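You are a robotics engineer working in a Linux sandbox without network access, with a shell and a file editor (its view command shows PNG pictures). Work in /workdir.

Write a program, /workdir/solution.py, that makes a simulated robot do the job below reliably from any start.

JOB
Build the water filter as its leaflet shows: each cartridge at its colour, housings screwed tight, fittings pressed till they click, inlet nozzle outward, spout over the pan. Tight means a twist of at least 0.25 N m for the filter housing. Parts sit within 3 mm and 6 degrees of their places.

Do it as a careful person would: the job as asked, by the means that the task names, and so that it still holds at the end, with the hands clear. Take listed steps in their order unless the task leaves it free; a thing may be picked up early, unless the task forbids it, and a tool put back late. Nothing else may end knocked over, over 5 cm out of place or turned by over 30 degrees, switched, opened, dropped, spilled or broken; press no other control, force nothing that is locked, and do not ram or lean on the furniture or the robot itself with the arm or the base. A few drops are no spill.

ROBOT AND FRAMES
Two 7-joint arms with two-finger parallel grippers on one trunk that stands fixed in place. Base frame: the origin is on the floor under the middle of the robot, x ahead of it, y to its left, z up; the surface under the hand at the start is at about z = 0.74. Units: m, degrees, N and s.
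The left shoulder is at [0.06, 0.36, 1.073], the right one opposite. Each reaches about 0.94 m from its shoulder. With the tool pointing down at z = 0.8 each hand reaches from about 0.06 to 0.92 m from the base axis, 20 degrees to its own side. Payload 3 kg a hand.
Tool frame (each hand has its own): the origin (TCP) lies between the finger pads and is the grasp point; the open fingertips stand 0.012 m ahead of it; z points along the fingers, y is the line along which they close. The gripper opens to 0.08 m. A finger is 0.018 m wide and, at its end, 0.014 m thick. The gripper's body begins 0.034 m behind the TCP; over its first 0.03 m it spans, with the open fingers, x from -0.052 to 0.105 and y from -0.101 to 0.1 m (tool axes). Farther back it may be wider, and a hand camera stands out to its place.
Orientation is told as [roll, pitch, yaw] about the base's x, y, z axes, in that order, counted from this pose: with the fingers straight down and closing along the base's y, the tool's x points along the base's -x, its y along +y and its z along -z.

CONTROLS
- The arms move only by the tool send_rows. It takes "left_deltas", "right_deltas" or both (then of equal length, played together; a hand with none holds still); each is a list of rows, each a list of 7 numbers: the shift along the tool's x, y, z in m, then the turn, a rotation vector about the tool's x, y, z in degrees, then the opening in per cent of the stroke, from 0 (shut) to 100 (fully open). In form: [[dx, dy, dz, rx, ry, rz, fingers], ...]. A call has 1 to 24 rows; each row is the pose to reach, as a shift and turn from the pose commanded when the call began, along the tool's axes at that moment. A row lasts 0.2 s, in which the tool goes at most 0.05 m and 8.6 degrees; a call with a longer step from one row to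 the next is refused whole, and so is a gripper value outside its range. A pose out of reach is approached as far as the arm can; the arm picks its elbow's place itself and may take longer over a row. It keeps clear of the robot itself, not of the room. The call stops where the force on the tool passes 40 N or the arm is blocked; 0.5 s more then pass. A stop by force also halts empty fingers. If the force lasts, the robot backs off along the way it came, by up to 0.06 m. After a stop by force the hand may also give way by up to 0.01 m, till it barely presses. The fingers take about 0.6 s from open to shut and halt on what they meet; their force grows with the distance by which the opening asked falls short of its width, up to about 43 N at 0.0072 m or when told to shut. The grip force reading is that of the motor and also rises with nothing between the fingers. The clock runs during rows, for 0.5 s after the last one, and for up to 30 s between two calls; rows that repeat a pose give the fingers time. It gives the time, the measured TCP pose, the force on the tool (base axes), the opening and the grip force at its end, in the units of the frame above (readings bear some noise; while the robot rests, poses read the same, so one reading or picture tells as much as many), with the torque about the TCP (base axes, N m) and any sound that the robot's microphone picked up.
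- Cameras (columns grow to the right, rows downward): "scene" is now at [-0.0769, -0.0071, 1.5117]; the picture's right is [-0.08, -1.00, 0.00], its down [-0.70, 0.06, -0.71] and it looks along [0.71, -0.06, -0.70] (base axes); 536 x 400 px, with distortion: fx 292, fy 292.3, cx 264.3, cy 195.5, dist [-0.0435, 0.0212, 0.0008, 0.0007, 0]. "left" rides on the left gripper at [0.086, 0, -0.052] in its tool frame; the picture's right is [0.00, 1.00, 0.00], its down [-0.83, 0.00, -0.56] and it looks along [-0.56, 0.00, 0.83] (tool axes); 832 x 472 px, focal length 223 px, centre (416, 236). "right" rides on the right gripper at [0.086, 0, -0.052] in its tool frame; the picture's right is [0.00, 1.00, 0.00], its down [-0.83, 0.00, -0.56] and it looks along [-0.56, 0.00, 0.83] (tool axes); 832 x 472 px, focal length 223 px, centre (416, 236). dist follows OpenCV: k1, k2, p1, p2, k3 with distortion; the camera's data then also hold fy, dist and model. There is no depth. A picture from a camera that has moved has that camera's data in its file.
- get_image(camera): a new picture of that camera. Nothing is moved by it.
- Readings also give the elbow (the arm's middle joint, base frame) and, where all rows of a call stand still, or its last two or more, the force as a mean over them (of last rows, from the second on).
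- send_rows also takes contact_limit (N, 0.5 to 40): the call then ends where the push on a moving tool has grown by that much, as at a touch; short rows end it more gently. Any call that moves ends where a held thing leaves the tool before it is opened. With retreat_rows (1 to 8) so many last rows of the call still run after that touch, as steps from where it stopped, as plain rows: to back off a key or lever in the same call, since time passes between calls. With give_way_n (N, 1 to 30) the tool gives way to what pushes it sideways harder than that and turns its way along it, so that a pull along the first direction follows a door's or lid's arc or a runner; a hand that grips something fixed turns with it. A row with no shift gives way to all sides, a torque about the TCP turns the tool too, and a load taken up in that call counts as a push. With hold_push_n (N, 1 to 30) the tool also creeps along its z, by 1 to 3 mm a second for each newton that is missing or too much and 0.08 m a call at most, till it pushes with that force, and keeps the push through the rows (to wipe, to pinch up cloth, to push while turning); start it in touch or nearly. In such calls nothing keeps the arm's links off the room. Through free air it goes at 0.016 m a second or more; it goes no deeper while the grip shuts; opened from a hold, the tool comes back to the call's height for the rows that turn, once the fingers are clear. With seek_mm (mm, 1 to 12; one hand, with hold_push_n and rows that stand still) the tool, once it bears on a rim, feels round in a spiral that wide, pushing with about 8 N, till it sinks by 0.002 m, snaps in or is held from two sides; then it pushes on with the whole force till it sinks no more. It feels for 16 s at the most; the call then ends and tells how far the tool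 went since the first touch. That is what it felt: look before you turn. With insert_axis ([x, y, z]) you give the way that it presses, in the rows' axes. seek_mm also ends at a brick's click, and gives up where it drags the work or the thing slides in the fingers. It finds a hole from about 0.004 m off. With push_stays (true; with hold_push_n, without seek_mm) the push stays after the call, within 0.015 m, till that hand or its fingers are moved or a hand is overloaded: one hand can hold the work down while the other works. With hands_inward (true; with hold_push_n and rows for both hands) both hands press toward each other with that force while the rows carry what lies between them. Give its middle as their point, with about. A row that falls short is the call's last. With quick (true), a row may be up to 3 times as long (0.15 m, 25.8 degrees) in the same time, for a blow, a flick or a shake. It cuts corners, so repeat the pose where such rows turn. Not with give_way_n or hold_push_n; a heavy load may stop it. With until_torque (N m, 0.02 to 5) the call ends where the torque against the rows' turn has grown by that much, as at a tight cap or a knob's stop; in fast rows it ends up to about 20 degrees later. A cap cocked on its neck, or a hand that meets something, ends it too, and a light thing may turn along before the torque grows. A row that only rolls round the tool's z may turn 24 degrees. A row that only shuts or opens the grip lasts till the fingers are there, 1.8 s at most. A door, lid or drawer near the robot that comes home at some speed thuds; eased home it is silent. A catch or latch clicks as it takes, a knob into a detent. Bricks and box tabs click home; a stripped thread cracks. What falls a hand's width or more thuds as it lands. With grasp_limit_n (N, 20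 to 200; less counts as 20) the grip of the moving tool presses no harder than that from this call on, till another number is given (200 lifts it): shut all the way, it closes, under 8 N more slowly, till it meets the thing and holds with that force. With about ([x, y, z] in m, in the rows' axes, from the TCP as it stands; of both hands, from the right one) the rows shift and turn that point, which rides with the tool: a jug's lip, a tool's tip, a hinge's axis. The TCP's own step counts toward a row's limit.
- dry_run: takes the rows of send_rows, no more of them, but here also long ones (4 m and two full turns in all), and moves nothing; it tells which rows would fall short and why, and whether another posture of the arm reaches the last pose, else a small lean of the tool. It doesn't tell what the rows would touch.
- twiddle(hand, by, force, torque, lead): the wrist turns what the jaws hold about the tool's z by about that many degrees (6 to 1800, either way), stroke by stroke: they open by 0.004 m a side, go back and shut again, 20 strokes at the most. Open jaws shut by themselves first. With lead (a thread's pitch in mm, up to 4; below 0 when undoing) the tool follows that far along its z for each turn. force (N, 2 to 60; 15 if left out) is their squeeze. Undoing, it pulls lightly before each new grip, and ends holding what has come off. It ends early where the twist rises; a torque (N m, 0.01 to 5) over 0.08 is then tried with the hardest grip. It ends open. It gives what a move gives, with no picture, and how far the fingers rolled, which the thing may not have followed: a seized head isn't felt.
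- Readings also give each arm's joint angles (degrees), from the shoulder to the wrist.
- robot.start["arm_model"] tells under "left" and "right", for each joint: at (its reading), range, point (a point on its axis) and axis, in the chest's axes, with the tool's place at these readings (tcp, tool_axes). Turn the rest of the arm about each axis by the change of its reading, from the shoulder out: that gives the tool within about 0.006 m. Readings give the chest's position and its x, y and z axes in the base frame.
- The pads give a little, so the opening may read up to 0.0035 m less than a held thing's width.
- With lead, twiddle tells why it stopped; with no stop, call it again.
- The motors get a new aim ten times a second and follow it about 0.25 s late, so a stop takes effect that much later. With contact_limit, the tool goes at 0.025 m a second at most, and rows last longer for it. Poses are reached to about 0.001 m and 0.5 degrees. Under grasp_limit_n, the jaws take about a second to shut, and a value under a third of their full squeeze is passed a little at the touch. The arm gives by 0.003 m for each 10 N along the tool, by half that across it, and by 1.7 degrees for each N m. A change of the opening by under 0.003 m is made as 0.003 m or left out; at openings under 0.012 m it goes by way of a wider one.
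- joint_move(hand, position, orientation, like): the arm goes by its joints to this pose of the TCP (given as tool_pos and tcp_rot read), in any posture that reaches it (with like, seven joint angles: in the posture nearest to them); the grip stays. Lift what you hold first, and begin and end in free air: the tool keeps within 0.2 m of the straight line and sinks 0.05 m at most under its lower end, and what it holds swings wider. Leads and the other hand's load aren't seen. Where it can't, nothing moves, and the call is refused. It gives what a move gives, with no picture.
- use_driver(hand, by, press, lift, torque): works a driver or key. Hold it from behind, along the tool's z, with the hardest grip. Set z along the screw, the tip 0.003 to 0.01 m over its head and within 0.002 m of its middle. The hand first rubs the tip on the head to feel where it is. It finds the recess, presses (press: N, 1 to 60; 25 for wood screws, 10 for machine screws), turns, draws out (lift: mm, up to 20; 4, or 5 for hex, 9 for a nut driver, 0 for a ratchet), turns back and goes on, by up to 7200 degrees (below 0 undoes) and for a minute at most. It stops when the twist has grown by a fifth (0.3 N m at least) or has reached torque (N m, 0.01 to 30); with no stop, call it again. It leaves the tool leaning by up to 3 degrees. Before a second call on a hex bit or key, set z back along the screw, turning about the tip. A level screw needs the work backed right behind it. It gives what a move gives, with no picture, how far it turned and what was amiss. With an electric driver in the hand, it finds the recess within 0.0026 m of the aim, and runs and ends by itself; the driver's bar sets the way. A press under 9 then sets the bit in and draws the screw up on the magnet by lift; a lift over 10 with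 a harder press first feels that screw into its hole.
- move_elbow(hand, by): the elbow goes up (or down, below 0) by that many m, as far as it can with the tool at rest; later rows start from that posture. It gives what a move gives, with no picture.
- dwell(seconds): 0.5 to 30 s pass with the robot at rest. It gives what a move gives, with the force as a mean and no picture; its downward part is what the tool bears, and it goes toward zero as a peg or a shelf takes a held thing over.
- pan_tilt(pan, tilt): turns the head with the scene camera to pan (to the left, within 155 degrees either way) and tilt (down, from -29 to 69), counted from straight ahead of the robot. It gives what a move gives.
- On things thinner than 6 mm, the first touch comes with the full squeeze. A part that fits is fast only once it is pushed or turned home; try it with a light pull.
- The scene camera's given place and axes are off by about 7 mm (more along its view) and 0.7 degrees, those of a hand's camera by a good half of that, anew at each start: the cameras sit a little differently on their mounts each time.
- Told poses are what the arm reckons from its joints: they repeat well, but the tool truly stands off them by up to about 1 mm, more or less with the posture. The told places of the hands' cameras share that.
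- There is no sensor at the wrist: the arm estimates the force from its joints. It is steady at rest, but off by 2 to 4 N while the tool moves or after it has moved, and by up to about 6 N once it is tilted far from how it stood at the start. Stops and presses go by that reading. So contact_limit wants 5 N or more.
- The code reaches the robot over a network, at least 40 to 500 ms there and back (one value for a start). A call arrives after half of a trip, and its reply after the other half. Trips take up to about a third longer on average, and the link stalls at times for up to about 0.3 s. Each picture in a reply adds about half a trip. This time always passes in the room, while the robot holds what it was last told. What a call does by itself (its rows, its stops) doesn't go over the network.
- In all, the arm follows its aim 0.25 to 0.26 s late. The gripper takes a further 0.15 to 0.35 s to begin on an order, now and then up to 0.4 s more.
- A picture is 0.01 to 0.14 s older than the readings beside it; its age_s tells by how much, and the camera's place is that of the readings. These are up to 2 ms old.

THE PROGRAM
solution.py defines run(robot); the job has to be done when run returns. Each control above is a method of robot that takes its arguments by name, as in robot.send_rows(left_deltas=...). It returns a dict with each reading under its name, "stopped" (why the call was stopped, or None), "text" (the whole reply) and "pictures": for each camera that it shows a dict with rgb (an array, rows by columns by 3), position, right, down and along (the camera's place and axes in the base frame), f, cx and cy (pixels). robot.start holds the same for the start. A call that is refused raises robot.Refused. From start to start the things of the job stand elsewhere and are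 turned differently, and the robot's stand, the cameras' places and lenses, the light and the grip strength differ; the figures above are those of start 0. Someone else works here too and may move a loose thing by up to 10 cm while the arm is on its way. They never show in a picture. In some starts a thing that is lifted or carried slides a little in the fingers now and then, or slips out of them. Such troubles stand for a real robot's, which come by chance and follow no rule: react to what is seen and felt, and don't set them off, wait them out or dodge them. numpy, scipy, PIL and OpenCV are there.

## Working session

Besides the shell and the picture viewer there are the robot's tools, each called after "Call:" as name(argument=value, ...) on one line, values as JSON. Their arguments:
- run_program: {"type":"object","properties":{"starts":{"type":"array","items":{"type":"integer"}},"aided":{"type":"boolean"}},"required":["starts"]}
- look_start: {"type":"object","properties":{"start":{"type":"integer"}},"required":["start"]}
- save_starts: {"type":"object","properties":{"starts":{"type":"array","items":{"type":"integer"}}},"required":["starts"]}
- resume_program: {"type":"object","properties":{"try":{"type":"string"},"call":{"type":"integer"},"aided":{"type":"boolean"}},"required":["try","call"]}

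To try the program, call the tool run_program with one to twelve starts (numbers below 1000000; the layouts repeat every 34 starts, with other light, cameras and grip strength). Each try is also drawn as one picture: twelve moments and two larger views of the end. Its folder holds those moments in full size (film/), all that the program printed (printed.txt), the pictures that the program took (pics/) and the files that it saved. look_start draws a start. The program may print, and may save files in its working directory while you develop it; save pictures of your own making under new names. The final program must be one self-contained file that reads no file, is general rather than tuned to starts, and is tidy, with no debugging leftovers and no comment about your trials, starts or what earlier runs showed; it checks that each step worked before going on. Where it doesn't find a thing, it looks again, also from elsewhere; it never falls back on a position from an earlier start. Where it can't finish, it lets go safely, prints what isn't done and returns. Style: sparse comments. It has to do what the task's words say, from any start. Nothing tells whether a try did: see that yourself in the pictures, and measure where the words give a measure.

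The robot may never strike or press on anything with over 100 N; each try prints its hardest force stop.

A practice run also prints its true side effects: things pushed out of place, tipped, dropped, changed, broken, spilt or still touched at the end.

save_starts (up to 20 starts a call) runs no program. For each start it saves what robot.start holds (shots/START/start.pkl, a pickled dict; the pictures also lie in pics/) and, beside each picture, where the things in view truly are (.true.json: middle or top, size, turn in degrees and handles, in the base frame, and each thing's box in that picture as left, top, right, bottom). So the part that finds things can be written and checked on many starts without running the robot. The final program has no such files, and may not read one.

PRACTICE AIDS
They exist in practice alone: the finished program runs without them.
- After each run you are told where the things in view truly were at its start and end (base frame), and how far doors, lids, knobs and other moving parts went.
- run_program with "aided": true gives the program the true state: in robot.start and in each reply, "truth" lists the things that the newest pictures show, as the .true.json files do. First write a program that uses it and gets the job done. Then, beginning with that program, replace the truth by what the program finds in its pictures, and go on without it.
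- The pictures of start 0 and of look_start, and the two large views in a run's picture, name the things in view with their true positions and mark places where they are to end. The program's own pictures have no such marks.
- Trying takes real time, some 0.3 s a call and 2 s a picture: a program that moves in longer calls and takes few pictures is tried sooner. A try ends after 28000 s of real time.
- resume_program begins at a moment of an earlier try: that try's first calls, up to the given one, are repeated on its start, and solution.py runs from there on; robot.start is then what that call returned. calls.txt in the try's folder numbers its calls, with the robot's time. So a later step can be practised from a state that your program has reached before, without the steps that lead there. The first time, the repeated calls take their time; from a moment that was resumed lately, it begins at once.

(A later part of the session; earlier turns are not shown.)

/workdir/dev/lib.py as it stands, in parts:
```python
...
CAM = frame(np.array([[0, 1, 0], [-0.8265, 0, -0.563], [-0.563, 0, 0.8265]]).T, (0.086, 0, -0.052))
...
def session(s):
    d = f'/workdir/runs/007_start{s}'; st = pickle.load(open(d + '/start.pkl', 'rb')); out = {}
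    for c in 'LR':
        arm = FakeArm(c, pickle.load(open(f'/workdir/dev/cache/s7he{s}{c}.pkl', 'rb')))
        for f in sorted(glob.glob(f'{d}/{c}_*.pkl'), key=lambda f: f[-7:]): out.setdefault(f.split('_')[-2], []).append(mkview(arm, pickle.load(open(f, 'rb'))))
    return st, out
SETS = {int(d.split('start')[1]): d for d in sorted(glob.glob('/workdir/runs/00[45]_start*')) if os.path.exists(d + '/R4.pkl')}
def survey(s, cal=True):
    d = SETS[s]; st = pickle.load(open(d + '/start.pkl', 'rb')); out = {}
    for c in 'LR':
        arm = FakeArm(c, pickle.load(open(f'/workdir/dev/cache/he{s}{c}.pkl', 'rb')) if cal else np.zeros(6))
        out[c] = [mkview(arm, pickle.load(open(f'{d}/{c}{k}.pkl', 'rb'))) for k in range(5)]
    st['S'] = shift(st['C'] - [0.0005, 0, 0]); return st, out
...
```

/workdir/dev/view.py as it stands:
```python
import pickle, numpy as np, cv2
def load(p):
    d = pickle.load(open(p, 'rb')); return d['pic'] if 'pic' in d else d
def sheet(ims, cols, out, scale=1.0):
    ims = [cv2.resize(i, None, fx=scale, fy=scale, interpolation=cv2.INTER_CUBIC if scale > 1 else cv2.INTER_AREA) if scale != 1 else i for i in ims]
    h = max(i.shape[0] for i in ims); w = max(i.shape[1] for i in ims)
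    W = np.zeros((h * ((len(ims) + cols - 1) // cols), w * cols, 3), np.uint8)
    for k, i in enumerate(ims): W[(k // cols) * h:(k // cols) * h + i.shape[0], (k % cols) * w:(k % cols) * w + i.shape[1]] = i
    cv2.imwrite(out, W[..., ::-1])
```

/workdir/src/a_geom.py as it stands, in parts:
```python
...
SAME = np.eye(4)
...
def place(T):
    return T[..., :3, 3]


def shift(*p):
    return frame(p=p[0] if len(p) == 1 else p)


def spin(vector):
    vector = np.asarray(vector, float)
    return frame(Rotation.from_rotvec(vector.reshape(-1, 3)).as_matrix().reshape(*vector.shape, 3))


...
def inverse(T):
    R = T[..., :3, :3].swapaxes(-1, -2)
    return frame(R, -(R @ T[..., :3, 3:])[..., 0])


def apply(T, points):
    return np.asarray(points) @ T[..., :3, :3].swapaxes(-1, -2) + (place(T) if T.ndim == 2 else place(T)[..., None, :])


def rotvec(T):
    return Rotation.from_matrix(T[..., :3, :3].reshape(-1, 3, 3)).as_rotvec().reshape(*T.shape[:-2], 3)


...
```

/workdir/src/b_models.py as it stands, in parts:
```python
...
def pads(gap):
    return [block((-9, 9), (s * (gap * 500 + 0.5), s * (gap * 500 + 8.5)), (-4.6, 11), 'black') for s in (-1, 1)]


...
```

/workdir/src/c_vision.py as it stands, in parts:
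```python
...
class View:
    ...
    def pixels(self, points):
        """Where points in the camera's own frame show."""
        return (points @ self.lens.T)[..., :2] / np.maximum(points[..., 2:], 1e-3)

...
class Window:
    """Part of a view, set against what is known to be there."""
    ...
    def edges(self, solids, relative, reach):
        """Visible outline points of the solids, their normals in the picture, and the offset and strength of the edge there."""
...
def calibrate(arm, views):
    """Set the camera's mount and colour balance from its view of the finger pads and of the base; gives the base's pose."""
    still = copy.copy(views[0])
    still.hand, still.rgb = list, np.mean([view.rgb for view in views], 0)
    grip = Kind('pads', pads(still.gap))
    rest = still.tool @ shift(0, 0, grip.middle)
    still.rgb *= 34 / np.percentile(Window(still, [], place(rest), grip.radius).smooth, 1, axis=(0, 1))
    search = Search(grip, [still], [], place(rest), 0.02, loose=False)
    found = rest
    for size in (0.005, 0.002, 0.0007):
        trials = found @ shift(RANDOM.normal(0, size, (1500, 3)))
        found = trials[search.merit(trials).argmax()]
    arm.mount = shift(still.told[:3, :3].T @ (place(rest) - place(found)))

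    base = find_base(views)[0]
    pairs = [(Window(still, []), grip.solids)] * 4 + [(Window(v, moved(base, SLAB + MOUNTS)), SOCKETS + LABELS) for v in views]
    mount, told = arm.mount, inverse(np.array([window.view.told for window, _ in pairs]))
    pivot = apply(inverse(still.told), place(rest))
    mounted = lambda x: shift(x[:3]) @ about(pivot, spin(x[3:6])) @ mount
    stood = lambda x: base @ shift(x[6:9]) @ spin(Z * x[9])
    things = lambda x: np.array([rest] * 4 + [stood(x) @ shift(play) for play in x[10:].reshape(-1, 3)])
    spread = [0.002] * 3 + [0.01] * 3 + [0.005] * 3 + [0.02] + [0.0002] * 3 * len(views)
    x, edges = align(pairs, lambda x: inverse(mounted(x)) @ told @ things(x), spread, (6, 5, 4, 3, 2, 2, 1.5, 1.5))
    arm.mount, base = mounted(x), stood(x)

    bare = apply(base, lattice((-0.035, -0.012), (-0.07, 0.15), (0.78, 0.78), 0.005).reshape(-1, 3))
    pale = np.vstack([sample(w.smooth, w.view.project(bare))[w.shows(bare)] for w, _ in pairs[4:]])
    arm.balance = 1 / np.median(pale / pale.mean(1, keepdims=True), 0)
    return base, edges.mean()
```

View /tmp/a.png

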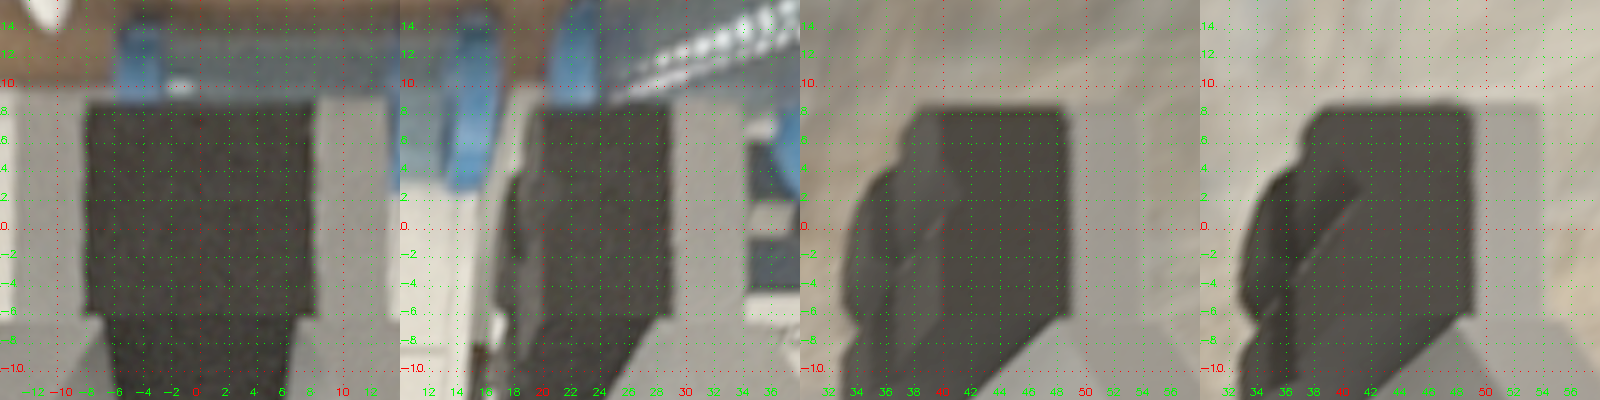

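```bash
cd /workdir && sed -i 's/(s \* (gap \* 500 + 0.5), s \* (gap \* 500 + 8.5)), (-4.6, 11)/(s * gap * 500, s * (gap * 500 + 9)), (-5.6, 9.3)/' src/b_models.py && sed -i 's/(0.78, 0.78), 0.005).reshape(-1, 3))/(0.785, 0.785), 0.005).reshape(-1, 3))/' src/c_vision.py
cat > /tmp/s.py <<'E'
import sys; sys.path.insert(0,'/workdir/dev')
from lib import *
out=[];ims=[]
def one(s,c,vs,S,x):
        arm=vs[0].arm; arm.mount=SAME; base,e=calibrate(arm,vs); ba=shift(x[:3])@spin(x[3:6])
        tcp=apply(inverse(CAM),np.zeros(3)); d=apply(CAM@ba@inverse(arm.mount),tcp)*1e3
        v=copy.copy(vs[0]); v.rgb=np.mean([u.rgb for u in vs],0); v.hand=list; w=Window(v,[]); rel=inverse(v.pose)@v.tool
        P,n,o,g=w.edges(pads(0.08),rel,2); P=P*1e3
        sel={'tip':(P[:,2]>9.2)&(P[:,0]>8.9),'outer':(abs(P[:,1])>48.9)&(P[:,0]>8.9),'backout':(abs(P[:,1])>48.9)&(P[:,2]<-5.5),'backfar':(P[:,0]<-8.9)&(P[:,2]<-5.5),'backnear':(P[:,0]>8.9)&(P[:,2]<-5.5),'farin':(P[:,0]<-8.9)&(abs(P[:,1])<40.1)}
        mid=v.pixels(apply(rel,np.c_[0*P[:,0],np.sign(P[:,1])*0.0445,0*P[:,0]+0.003])); sg=np.sign(((v.pixels(apply(rel,P/1e3))-mid)*n).sum(1))
        r=[np.median((o*sg)[m]) for m in sel.values()]; b=(place(base)-place(S))*1e3; a=np.degrees(rotvec(inverse(ba)@arm.mount))
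        out.append(np.r_[b,d,a,r]); print(s,c,round(e,2),b.round(1),np.degrees(rotvec(base)[2]).round(2),'vs BA',d.round(1),a.round(2),np.round(r,1))
for s in sorted(SETS)[:7]:
    st,vs=survey(s,False)
    for c in 'LR': one(s,c,vs[c],st['S'],pickle.load(open(f'/workdir/dev/cache/he{s}{c}.pkl','rb')))
print(np.mean(out,0).round(2),np.std(out,0).round(2),sep='\n'); out=[]
for s in (3,4,8):
    st,vs=session(s)
    for c in 'LR': one(s,c,[v for v in vs['base'] if v.arm.side==c],shift(-0.0005,0,0)@st['S'],pickle.load(open(f'/workdir/dev/cache/s7he{s}{c}.pkl','rb')))
print(np.mean(out,0).round(2),np.std(out,0).round(2),sep='\n')
E
cd dev; python /tmp/s.py
```

```text
0 L 0.61 [0.4 0.5 1. ] -0.04 vs BA [-0.3 -0.2  0.8] [-0.17  0.04  0.12] [-1.3  0.2 -0.2  0.6  0.8 -0.7]
0 R 0.67 [ 0.9 -1.5 -1.1] -0.01 vs BA [-0.4 -0.   0.4] [-0.07  0.09 -0.03] [-0.8  0.3 -0.4  0.5  1.2 -0.7]
1 L 0.66 [0.4 0.  0.5] -0.06 vs BA [ 0.1 -0.   0.1] [-0.01  0.02  0.01] [-1.3  0.2 -0.2  0.9  1.1 -0.5]
1 R 0.69 [-0.   0.8 -0.2] 0.07 vs BA [ 0.3 -0.3 -0.4] [-0.03 -0.06  0.04] [-1.4  0.2 -0.2  1.   2.  -0.3]
2 L 0.69 [0.6 1.3 0.3] 0.04 vs BA [ 0.2 -0.2 -0.4] [-0.01  0.02 -0.03] [-1.3  0.3 -0.3  0.8  1.2 -0.3]
2 R 0.54 [-0.2 -0.9 -2.2] -0.09 vs BA [-2.2 -0.6 -2.6] [-0.65 -0.31  0.13] [ 1.8 -0.2  0.   1.5 -0.  -0.5]
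3 L 0.67 [ 0.   0.3 -0.1] -0.03 vs BA [-0.3 -0.1  0.6] [-0.09  0.04  0.03] [-0.6  0.3 -0.5  0.4  1.1 -0.5]
3 R 0.7 [2.4 0.2 0.4] 0.05 vs BA [-0.5  0.2  2.2] [-0.1   0.04 -0.1 ] [-1.4  0.2 -0.3  0.9  1.3 -0.2]
4 L 0.62 [-0.3 -1.1  0.4] -0.08 vs BA [ 0.1 -0.3  0.1] [-0.03 -0.   -0.02] [-1.7  0.1 -0.1  1.1 -1.2 -0.7]
4 R 0.72 [-0.   1.3 -1.7] 0.12 vs BA [-0.7 -0.6  0.9] [-0.13 -0.03  0.05] [-0.7  0.4 -0.3  1.   1.5 -0.1]
5 L 0.71 [0.4 0.1 0.1] -0.06 vs BA [ 0.4 -0.3  0.2] [0.06 0.   0.  ] [-1.3  0.3 -0.3  0.9  2.  -0.2]
5 R 0.62 [-0.9 -0.3 -0.7] 0.03 vs BA [0.1 0.2 1.5] [ 0.18  0.03 -0.1 ] [-1.5  0.1 -0.2  0.9 -0.7 -0.4]
8 L 0.67 [ 0.2  0.2 -0.2] 0.03 vs BA [ 0.4 -0.3 -0.8] [ 0.11  0.01 -0.1 ] [-0.8  0.2 -0.3  0.5  1.1 -0.4]
8 R 0.68 [-1.3  0.3 -0.9] -0.05 vs BA [-0.1  0.1  1.1] [-0.    0.06 -0.02] [-0.9  0.4 -0.3  0.8  1.8 -0.3]
[ 0.19  0.09 -0.32 -0.21 -0.17  0.26 -0.07 -0.   -0.   -0.96  0.2  -0.26  0.85  0.93 -0.42]
[0.84 0.79 0.88 0.64 0.24 1.1  0.19 0.09 0.07 0.83 0.13 0.12 0.26 0.91 0.19]
3 L 0.73 [ 0.1  0.2 -0.2] -0.12 vs BA [ 0.1 -0.7  0.4] [-0.03 -0.16  0.06] [-0.6  0.1 -0.9  0.2  1.1 -0.2]
3 R 0.72 [ 2.4  0.6 -0. ] 0.04 vs BA [-0.2  0.2  1.4] [-0.06  0.09  0.  ] [-0.3  0.1 -0.9 -0.   0.4  0.3]
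4 L 0.67 [-0.3 -1.  -0.6] -0.0 vs BA [-0.  -0.2  0.6] [-0.05  0.04  0.01] [ 1.8 -0.4 -0.1  1.7 -0.7 -0.3]
4 R 0.75 [-0.4  1.2 -1. ] -0.0 vs BA [ 0.  -1.3  0.5] [-0.08 -0.24 -0.04] [-0.4  0.3 -0.3  0.9  1.2 -0.4]
8 L 0.72 [ 0.5 -0.   0.3] -0.1 vs BA [0.3 0.5 0.4] [0.07 0.18 0.13] [ 0.   0.4 -0.1 -0.4  0.7 -0.2]
8 R 0.71 [-1.1  0.2 -1.4] -0.09 vs BA [ 0.1 -0.1  0.8] [-0.04  0.07  0.08] [-0.5 -0.4  0.3 -0.2  0.4 -0.7]
[ 0.2   0.18 -0.47  0.03 -0.27  0.67 -0.03 -0.    0.04 -0.01  0.01 -0.34  0.38  0.51 -0.25]
[1.09 0.68 0.58 0.16 0.57 0.35 0.05 0.15 0.06 0.83 0.32 0.44 0.72 0.63 0.29]
```

```bash
cd /workdir && ls -la . src dev && wc -l src/*.py dev/*.py
```

```text
.:
total 64
drwxr-xr-x  8 agent agent  4096 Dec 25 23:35 .
drwxr-xr-x 22 root  root   4096 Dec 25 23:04 ..
drwxr-xr-x  3 agent agent  4096 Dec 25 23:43 dev
drwxr-xr-x  2 agent agent  4096 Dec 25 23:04 pics
drwxr-xr-x 22 agent agent  4096 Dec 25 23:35 runs
drwxr-xr-x 22 agent agent  4096 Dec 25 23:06 shots
-rw-r--r--  1 agent agent 25262 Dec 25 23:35 solution.py
drwxr-xr-x  2 agent agent  4096 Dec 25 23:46 src
drwxr-xr-x  3 agent agent  4096 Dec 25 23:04 start0

dev:
total 112
drwxr-xr-x 3 agent agent 4096 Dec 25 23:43 .
drwxr-xr-x 8 agent agent 4096 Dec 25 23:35 ..
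-rw-r--r-- 1 agent agent 3461 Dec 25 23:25 arm0.py
-rwxr-xr-x 1 agent agent  163 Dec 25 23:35 b.sh
-rw-r--r-- 1 agent agent 2730 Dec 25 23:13 ba.py
-rw-r--r-- 1 agent agent 1919 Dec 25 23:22 base.py
-rwxr-xr-x 1 agent agent   69 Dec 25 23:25 build0.sh
drwxr-xr-x 2 agent agent 4096 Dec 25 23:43 cache
-rw-r--r-- 1 agent agent  228 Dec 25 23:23 d1L.pkl
-rw-r--r-- 1 agent agent  228 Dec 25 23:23 d1R.pkl
-rw-r--r-- 1 agent agent  507 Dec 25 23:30 data.py
-rw-r--r-- 1 agent agent  863 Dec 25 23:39 data7.py
-rw-r--r-- 1 agent agent 1144 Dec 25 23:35 devlog.py
-rw-r--r-- 1 agent agent 1564 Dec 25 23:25 e1.py
-rw-r--r-- 1 agent agent 3590 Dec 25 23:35 e2.py
-rw-r--r-- 1 agent agent 4112 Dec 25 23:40 fitparts.py
-rw-r--r-- 1 agent agent 7666 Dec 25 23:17 geom.py
-rw-r--r-- 1 agent agent 2894 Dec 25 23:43 lib.py
-rw-r--r-- 1 agent agent 2065 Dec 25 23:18 m1.py
-rw-r--r-- 1 agent agent  537 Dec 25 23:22 m2.py
-rw-r--r-- 1 agent agent 2407 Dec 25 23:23 m3.py
-rw-r--r-- 1 agent agent  567 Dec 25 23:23 m4.py
-rw-r--r-- 1 agent agent  309 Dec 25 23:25 m5.py
-rw-r--r-- 1 agent agent 4211 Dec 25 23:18 meas.py
-rw-r--r-- 1 agent agent  619 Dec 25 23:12 view.py

src:
total 60
drwxr-xr-x 2 agent agent  4096 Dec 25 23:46 .
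drwxr-xr-x 8 agent agent  4096 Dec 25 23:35 ..
-rw-r--r-- 1 agent agent  9356 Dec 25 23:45 a_geom.py
-rw-r--r-- 1 agent agent  6676 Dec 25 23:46 b_models.py
-rw-r--r-- 1 agent agent 19513 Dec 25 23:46 c_vision.py
-rw-r--r-- 1 agent agent  8871 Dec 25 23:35 d_arm.py
  231 src/a_geom.py
  114 src/b_models.py
  350 src/c_vision.py
  162 src/d_arm.py
   73 dev/arm0.py
   44 dev/ba.py
   43 dev/base.py
   10 dev/data.py
   14 dev/data7.py
   19 dev/devlog.py
   22 dev/e1.py
   57 dev/e2.py
   36 dev/fitparts.py
  181 dev/geom.py
   41 dev/lib.py
   32 dev/m1.py
   11 dev/m2.py
   38 dev/m3.py
   10 dev/m4.py
    6 dev/m5.py
   64 dev/meas.py
    9 dev/view.py
 1567 total
```

```bash
cd /workdir && cat src/a_geom.py src/b_models.py
```

```text
import copy
import itertools

import cv2
import numpy as np
from scipy import ndimage
from scipy.optimize import least_squares
from scipy.spatial.transform import Rotation

# Geometry. Poses are 4x4 matrices, single or stacked; shapes are written in mm and held in m.

X, Y, Z = np.eye(3)
SAME = np.eye(4)
RANDOM = np.random.default_rng(0)


def norm(v):
    return np.linalg.norm(v, axis=-1)


def unit(v):
    return v / (norm(v)[..., None] + 1e-12)


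def frame(R=np.eye(3), p=(0, 0, 0)):
    T = np.tile(SAME, np.broadcast_shapes(np.shape(R)[:-2], np.shape(p)[:-1]) + (1, 1))
    T[..., :3, :3], T[..., :3, 3] = R, p
    return T


def place(T):
    return T[..., :3, 3]


def shift(*p):
    return frame(p=p[0] if len(p) == 1 else p)


def spin(vector):
    vector = np.asarray(vector, float)
    return frame(Rotation.from_rotvec(vector.reshape(-1, 3)).as_matrix().reshape(*vector.shape, 3))


def turn(axis, degrees):
    return spin(unit(np.asarray(axis, float)) * np.radians(degrees)[..., None])


def inverse(T):
    R = T[..., :3, :3].swapaxes(-1, -2)
    return frame(R, -(R @ T[..., :3, 3:])[..., 0])


def apply(T, points):
    return np.asarray(points) @ T[..., :3, :3].swapaxes(-1, -2) + (place(T) if T.ndim == 2 else place(T)[..., None, :])


def rotvec(T):
    return Rotation.from_matrix(T[..., :3, :3].reshape(-1, 3, 3)).as_rotvec().reshape(*T.shape[:-2], 3)


def angle(a, b):
    return np.degrees(np.arccos(np.clip((unit(a) * unit(b)).sum(-1), -1, 1)))


def swing(a, b):
    """The smallest turn that takes direction a to direction b."""
    return turn(np.cross(a, b) + 1e-9 * np.cross(a, [0.6, 0.8, 1e-3]), angle(a, b))


def about(point, T):
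    return shift(point) @ T @ shift(-np.asarray(point))


def nudge(T, step):
    """T shifted by step[:3] and turned about its own origin by step[3:], along the outer axes."""
    return shift(step[..., :3]) @ about(place(T), spin(step[..., 3:])) @ T


def between(a, b, share):
    step = np.r_[place(b) - place(a), rotvec(b @ inverse(a))]
    return nudge(a, np.asarray(share)[..., None] * step)


def spread(half, step):
    n = max(1, int(2 * half / step))
    return (np.arange(n) + 0.5) / n * 2 - 1


def circle(radius, step, least=6):
    a = np.linspace(0, 2 * np.pi, max(least, int(2 * np.pi * radius / step)), endpoint=False)
    return np.c_[np.cos(a), np.sin(a), a * 0]


class Solid:
    """A box, or a cylinder along its own z that may be hollow."""

    def __init__(self, pose, half, colour, is_round=False, bore=0.0):
        self.pose, self.half, self.colour, self.is_round, self.bore = pose, np.array(half), colour, is_round, bore

    def moved(self, T):
        return Solid(T @ self.pose, self.half, self.colour, self.is_round, self.bore)

    def local(self, points):
        return (points - place(self.pose)) @ self.pose[:3, :3]

    def corners(self):
        return apply(self.pose, self.half * list(itertools.product((-1, 1), repeat=3)))

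    def distance(self, points):
        x, y, z = np.moveaxis(self.local(points), -1, 0)
        if self.is_round:
            radius = np.sqrt(x * x + y * y)
            x, y = np.maximum(radius - self.half[0], (self.bore or -1) - radius), -1
        else:
            x, y = abs(x) - self.half[0], abs(y) - self.half[1]
        z = abs(z) - self.half[2]
        outside = np.sqrt(np.maximum(x, 0) ** 2 + np.maximum(y, 0) ** 2 + np.maximum(z, 0) ** 2)
        return outside + np.minimum(np.maximum(np.maximum(x, y), z), 0)

    def cast(self, eye, rays, shrink=0.0):
        """The multiple of each ray at which it first meets the solid, or infinity."""
        o = np.moveaxis(self.local(eye), -1, 0)
        d = np.moveaxis(rays @ self.pose[:3, :3], -1, 0) + 1e-12
        half, enter, leave = self.half - shrink, -np.inf, np.inf
        for k in (2,) if self.is_round else (0, 1, 2):
            middle, span = -o[k] / d[k], half[k] / abs(d[k])
            enter, leave = np.maximum(enter, middle - span), np.minimum(leave, middle + span)
        if self.is_round:
            square = d[0] ** 2 + d[1] ** 2
            middle = -(o[0] * d[0] + o[1] * d[1]) / square
            miss = o[0] ** 2 + o[1] ** 2 - middle ** 2 * square
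            span = np.sqrt(np.maximum(half[0] ** 2 - miss, 0) / square)
            enter, leave = np.maximum(enter, middle - span), np.minimum(leave, middle + span)
            if self.bore:
                span = np.sqrt(np.maximum((self.bore + shrink) ** 2 - miss, 0) / square)
                enter = np.where(abs(enter - middle) < span, middle + span, enter)
        return np.where((enter < leave) & (enter > 0), enter, np.inf)

    def outline(self, eye, step):
        """Points and directions along the edges and the silhouette, hidden ones too."""
        points, along = [], []
        if self.is_round:
            for radius, end in itertools.product(filter(None, (self.half[0], self.bore)), (-1, 1)):
                ring = circle(radius, step, 12)
                points.append(ring * radius + Z * end * self.half[2])
                along.append(np.cross(Z, ring))
            o, t = self.local(eye), spread(self.half[2], step)
            for side in (-1, 1):
                a = np.arctan2(o[1], o[0]) + side * np.arccos(min(1, self.half[0] / (np.hypot(o[0], o[1]) + 1e-9)))
                points.append(np.c_[t * 0 + np.cos(a), t * 0 + np.sin(a), t] * self.half)
                along.append(np.tile(Z, (len(t), 1)))
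        else:
            for k, u, v in itertools.product(range(3), (-1, 1), (-1, 1)):
                t = spread(self.half[k], step)
                points.append(np.roll(np.c_[t, t * 0 + u, t * 0 + v], k, 1) * self.half)
                along.append(np.tile(np.eye(3)[k], (len(t), 1)))
        return apply(self.pose, np.vstack(points)), np.vstack(along) @ self.pose[:3, :3].T

    def patches(self, step):
        """Middles of small pieces of the surface, and their outward areas."""
        points, areas, (a, _, h) = [], [], self.half
        if self.is_round:
            heights = spread(h, step) * h
            for (radius, side), z in itertools.product(((a, 1), (self.bore, -1))[:1 + bool(self.bore)], heights):
                ring = circle(radius, step)
                points.append(ring * radius + Z * z)
                areas.append(ring * side * 4 * np.pi * radius * h / len(ring) / len(heights))
            radii = (a + self.bore) / 2 + spread((a - self.bore) / 2, step) * (a - self.bore) / 2
            for radius, end in itertools.product(radii, (-1, 1)):
                ring = circle(radius, step, 3)
                points.append(ring * radius + Z * end * h)
                areas.append(ring * 0 + Z * end * 2 * np.pi * radius * (a - self.bore) / len(ring) / len(radii))
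        else:
            for k, end in itertools.product(range(3), (-1, 1)):
                _, b, c = np.roll(self.half, -k)
                face = np.roll(list(itertools.product([end], spread(b, step), spread(c, step))), k, 1)
                points.append(face * self.half)
                areas.append(face * 0 + np.eye(3)[k] * end * 4 * b * c / len(face))
        return apply(self.pose, np.vstack(points)), np.vstack(areas) @ self.pose[:3, :3].T


def rod(a, b, diameter, colour='', bore=0.0):
    a, b = np.array(a) / 1e3, np.array(b) / 1e3
    half = diameter / 2e3, diameter / 2e3, norm(b - a) / 2
    return Solid(shift((a + b) / 2) @ swing(Z, unit(b - a)), half, colour, True, bore / 2e3)


def post(z0, z1, diameter, colour='', bore=0.0, at=(0, 0)):
    return rod((*at, z0), (*at, z1), diameter, colour, bore)


def block(xs, ys, zs, colour=''):
    bounds = np.array([xs, ys, zs]) / 1e3
    return Solid(shift(bounds.mean(1)), abs(bounds[:, 1] - bounds[:, 0]) / 2, colour)


def moved(T, solids):
    return [solid.moved(T) for solid in solids]


def distance(solids, points):
    return np.min([solid.distance(points) for solid in solids], 0)


def cast(solids, eye, rays, shrink=0.0):
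    return np.min([solid.cast(eye, rays, shrink) for solid in solids], 0)


class Cloud:
    """Points all over some solids, in small groups, for testing many poses against obstacles at once."""

    def __init__(self, solids, step):
        points = np.vstack([p for s in solids for p in (s.patches(step)[0], s.outline(X, step)[0])])
        self.points = points[distance(solids, points) > -1e-4]
        groups = [self.points]
        while len(groups[0]) > 24:
            groups = [half for g in groups for half in np.array_split(g[g[:, np.ptp(g, axis=0).argmax()].argsort()], 2)]
        self.groups = np.array([np.resize(g, groups[0].shape) for g in groups])
        self.middles = self.groups.mean(1)
        self.radii = norm(self.groups - self.middles[:, None]).max(1)

    def clearance(self, poses, obstacles, cap=0.02):
        """The least distance to the obstacles at each pose; it is exact between -2 mm and cap."""
        poses = poses.reshape(-1, 4, 4)
        least, size = np.full(len(poses), cap), norm(self.points).max()
        for solid in obstacles:
            near = np.flatnonzero((solid.distance(place(poses)) < size + least) & (least > -0.002))
            if len(near):
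                n, g = np.nonzero(solid.distance(apply(poses[near], self.middles)) < self.radii + least[near, None])
                np.minimum.at(least, near[n], solid.distance(apply(poses[near[n]], self.groups[g])).min(1))
        return least


# The things. Places are in the frame of the filter's base: origin under its middle, z from the floor.

TABLE = 0.740
BOSSES = [(40, 125), (40, 40), (40, -45)]
RING_STANDS = [(-45, 340), (-45, 250), (50, -365)]


def tray(x, y, wall, zs, colour, at=(0, 0)):
    sides = [block((s * (x - wall), s * x), (-y, y), zs, colour) for s in (-1, 1)]
    sides += [block((-x, x), (s * (y - wall), s * y), zs, colour) for s in (-1, 1)]
    return moved(shift(at[0] / 1e3, at[1] / 1e3, 0), sides)


SOCKETS = [post(780, 793, 18.5, 'grey', 12, (-50, 150)),
           *[post(780, 791.3, 16.5, 'grey', 8.6, (-50, y)) for y in (110, 74, 44, 8, -24)],
           post(780, 791.4, 21.6, 'grey', 12.5, (-50, -66)), post(780, 797, 18.4, 'grey', 8.8, (45, -135)),
           *tray(34, 32, 3, (780, 784.4), 'grey', (-40, -135))]
MOUNTS = [solid for at in BOSSES for solid in (post(780, 791.7, 42.4, 'white', at=at), post(791.7, 808, 12.7, 'white', at=at))]
LABELS = [block((-5.75, 5.75), (y - 27.5, y + 27.5), (779.9, 780.3), colour)
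          for (_, y), colour in zip(BOSSES, ('white', 'black', 'orange'))]
SLAB = [block((-80, 80), (-175, 175), (749, 780), 'pale')]
BOARD = [block((-90, 180), (-421, 421), (700, 749), 'board'),
         *[post(749, 760.5, 21, 'board', 8, (143, y)) for y in (128, 92, 48, 12, -45)],
         post(749, 761.2, 25, 'board', 12, (143, -110)), post(749, 767, 18, 'board', 8, (155, -185)),
         *[solid for (x, y), d, w in [(at, 42.6, 28) for at in RING_STANDS] + [((135, -330), 18, 18)]
           for solid in (post(749, 760, d, 'board', at=(x, y)), block((x - 5, x + 5), (y - w, y + w), (749, 758), 'board'))]]
ROOM = [block((-500, 500), (-660, 640), (600, 740), 'table'),
        block((0, 30), (-900, 900), (0, 310), 'any').moved(shift(0.239, 0, TABLE) @ turn(Y, 30)),
        block((-600, 600), (635, 800), (0, 2000), 'any'),
        block((-103, 196), (-660, -437), (740, 845), 'any')]


def fingers(gap):
    g = gap * 500
    return [block((-x, x), (s * (g + y0), s * (g + y1)), zs, 'any') for s in (-1, 1) for x, y0, y1, zs in
            ((9, 0, 14, (-7, 12)), (10, 4, 19, (-14, -7)), (10.5, 5, 23, (-22, -14)), (10.5, 5, 26.5, (-40, -22)))]


def pads(gap):
    return [block((-9, 9), (s * gap * 500, s * (gap * 500 + 9)), (-5.6, 9.3), 'black') for s in (-1, 1)]


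PALM = [block((-22, 22), (-101, 101), (-44, -34), 'any'), block((-31, 31), (-103, 103), (-112, -44), 'any'),
        block((-52, 0), (-19, 19), (-82, -46), 'any'),
        block((-16, 16), (-20, 20), (-26, 0), 'any').moved(shift(0.086, 0, -0.052) @ turn(Y, -34.3)),
        rod((28, 0, -95), (90, 0, -70), 24, 'any'), post(-170, -110, 92, 'any'),
        rod((0, 0, -138), (40, -95, -138), 50, 'any')]


def sphere_points(n):
    k = np.arange(n) + 0.5
    z, a = 1 - 2 * k / n, k * np.pi * (3 - 5 ** 0.5)
    return np.c_[np.sqrt(1 - z * z) * np.cos(a), np.sqrt(1 - z * z) * np.sin(a), z]


DIRECTIONS = sphere_points(160)


class Kind:
    """What a part looks like. It is written upright on z = 0 and kept about its middle.

    turns is how many places round z look alike (0: all); with ends, it is the same upside down.
    """

    def __init__(self, name, solids, turns=0, ends=False):
        self.name, self.turns, self.ends = name, turns, ends
        heights = np.vstack([s.outline(X, 1)[0] for s in solids])[:, 2]
        self.middle = (heights.min() + heights.max()) / 2
        self.solids = moved(shift(0, 0, -self.middle), solids)
        self.seen = [s for s in self.solids if s.colour != 'clear']
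        step = np.sqrt(sum(norm(s.patches(0.01)[1]).sum() for s in self.seen) / 300)
        pieces = [(*s.patches(step), s.colour) for s in self.seen]
        points, areas = np.vstack([p for p, _, _ in pieces]), np.vstack([a for _, a, _ in pieces])
        outer = distance(self.seen, points + unit(areas) * 3e-4) > 0
        self.points, self.areas = points[outer].astype(np.float32), areas[outer].astype(np.float32)
        self.colours = np.concatenate([[c] * len(p) for p, _, c in pieces])[outer]
        lifted = self.points + unit(self.areas) * 3e-4
        self.open_to = np.isinf(cast(self.seen, lifted, DIRECTIONS[:, None]))
        self.cloud = Cloud(self.solids, max(0.003, step))
        self.radius = norm(self.cloud.points).max()


def cartridge(name, body, caps):
    return Kind(name + ' cartridge', [post(0, 4, 32.6, caps, 14.5), post(4, 91, 32, body, 14.5),
                                      post(91, 95, 32.6, caps, 14.5)], ends=True)


def spout():
    bend = [(28.6 * np.cos(a), 28.6 * np.sin(a)) for a in np.radians([0, 22.5, 45, 67.5, 90])]
    path = [(0, 0, 33), *[(x - 28.6, 0, 114 + z) for x, z in bend], *[(-60.4 - x, 0, 114 + z) for x, z in bend[::-1]], (-89, 0, 100.5)]
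    return Kind('spout', [post(0, 9, 8, 'metal'), post(9, 33, 18, 'metal'),
                          *[rod(a, b, 9.5, 'metal') for a, b in zip(path, path[1:])]], turns=1)


LINK = Kind('link tube', [*[solid for y in (-18, 18) for solid in (post(0, 9, 8, 'white', at=(0, y)), post(9, 30.6, 15.2, 'white', at=(0, y)))],
                          rod((0, -18, 24), (0, 18, 24), 9, 'blue')], turns=2)
SIEVE = Kind('inlet sieve', [post(0, 26, 11, 'red')], ends=True)
VALVE = Kind('tap valve', [post(0, 10.3, 12, 'brass'), post(10.3, 21.7, 17.6, 'brass'), post(21.7, 32, 7.5, 'brass')])
STOPPER = Kind('flush stopper', [post(0, 9, 8, 'black'), post(9, 24.7, 15.6, 'black')])
ELBOW = Kind('inlet elbow', [post(0, 28, 27, 'white', 20), post(28, 37.5, 27, 'white'), post(37.5, 40, 22.5, 'white'),
                             rod((0, 10, 32), (0, 27, 32), 13, 'white'), rod((0, 27, 32), (0, 30.7, 32), 11, 'red')], turns=1)
COLLAR = Kind('spout collar', [post(0, 5.5, 33, 'metal', 19.6), post(5.5, 9, 28, 'metal', 19.6)])
PAN = Kind('drip pan', [block((-30, 30), (-28, 28), (0, 2.5), 'black'), *tray(30, 28, 3, (0, 18), 'black')], turns=2)
KNOB = Kind('tap knob', [post(0, 11, 29.5, 'blue', 8), post(11, 15, 29.5, 'blue'), post(15, 17, 26.5, 'blue')])
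RING = Kind('sealing ring', [post(0, 4, 54, 'black', 44)], ends=True)
GRID = Kind('drip grid', [*[block((x - 2, x + 2), (-24, 24), (10, 12.5), 'metal') for x in range(-24, 25, 8)],
                          *[block((-26, 26), (s * 20, s * 23.5), (0, 10), 'metal') for s in (-1, 1)],
                          block((-10, 10), (-1.25, 1.25), (12.5, 24.5), 'metal')], turns=2)
CARTRIDGES = [cartridge('sediment', 'white', 'blue'), cartridge('carbon', 'black', 'white'), cartridge('mineral', 'orange', 'white')]
HOUSING = Kind('filter housing', [post(0, 14, 55.3, 'blue', 46), post(14, 104.4, 51, 'clear', 46),
                                  post(104.4, 118, 55.3, 'blue'), post(118, 121, 51, 'blue')])
SPOUT = spout()
```

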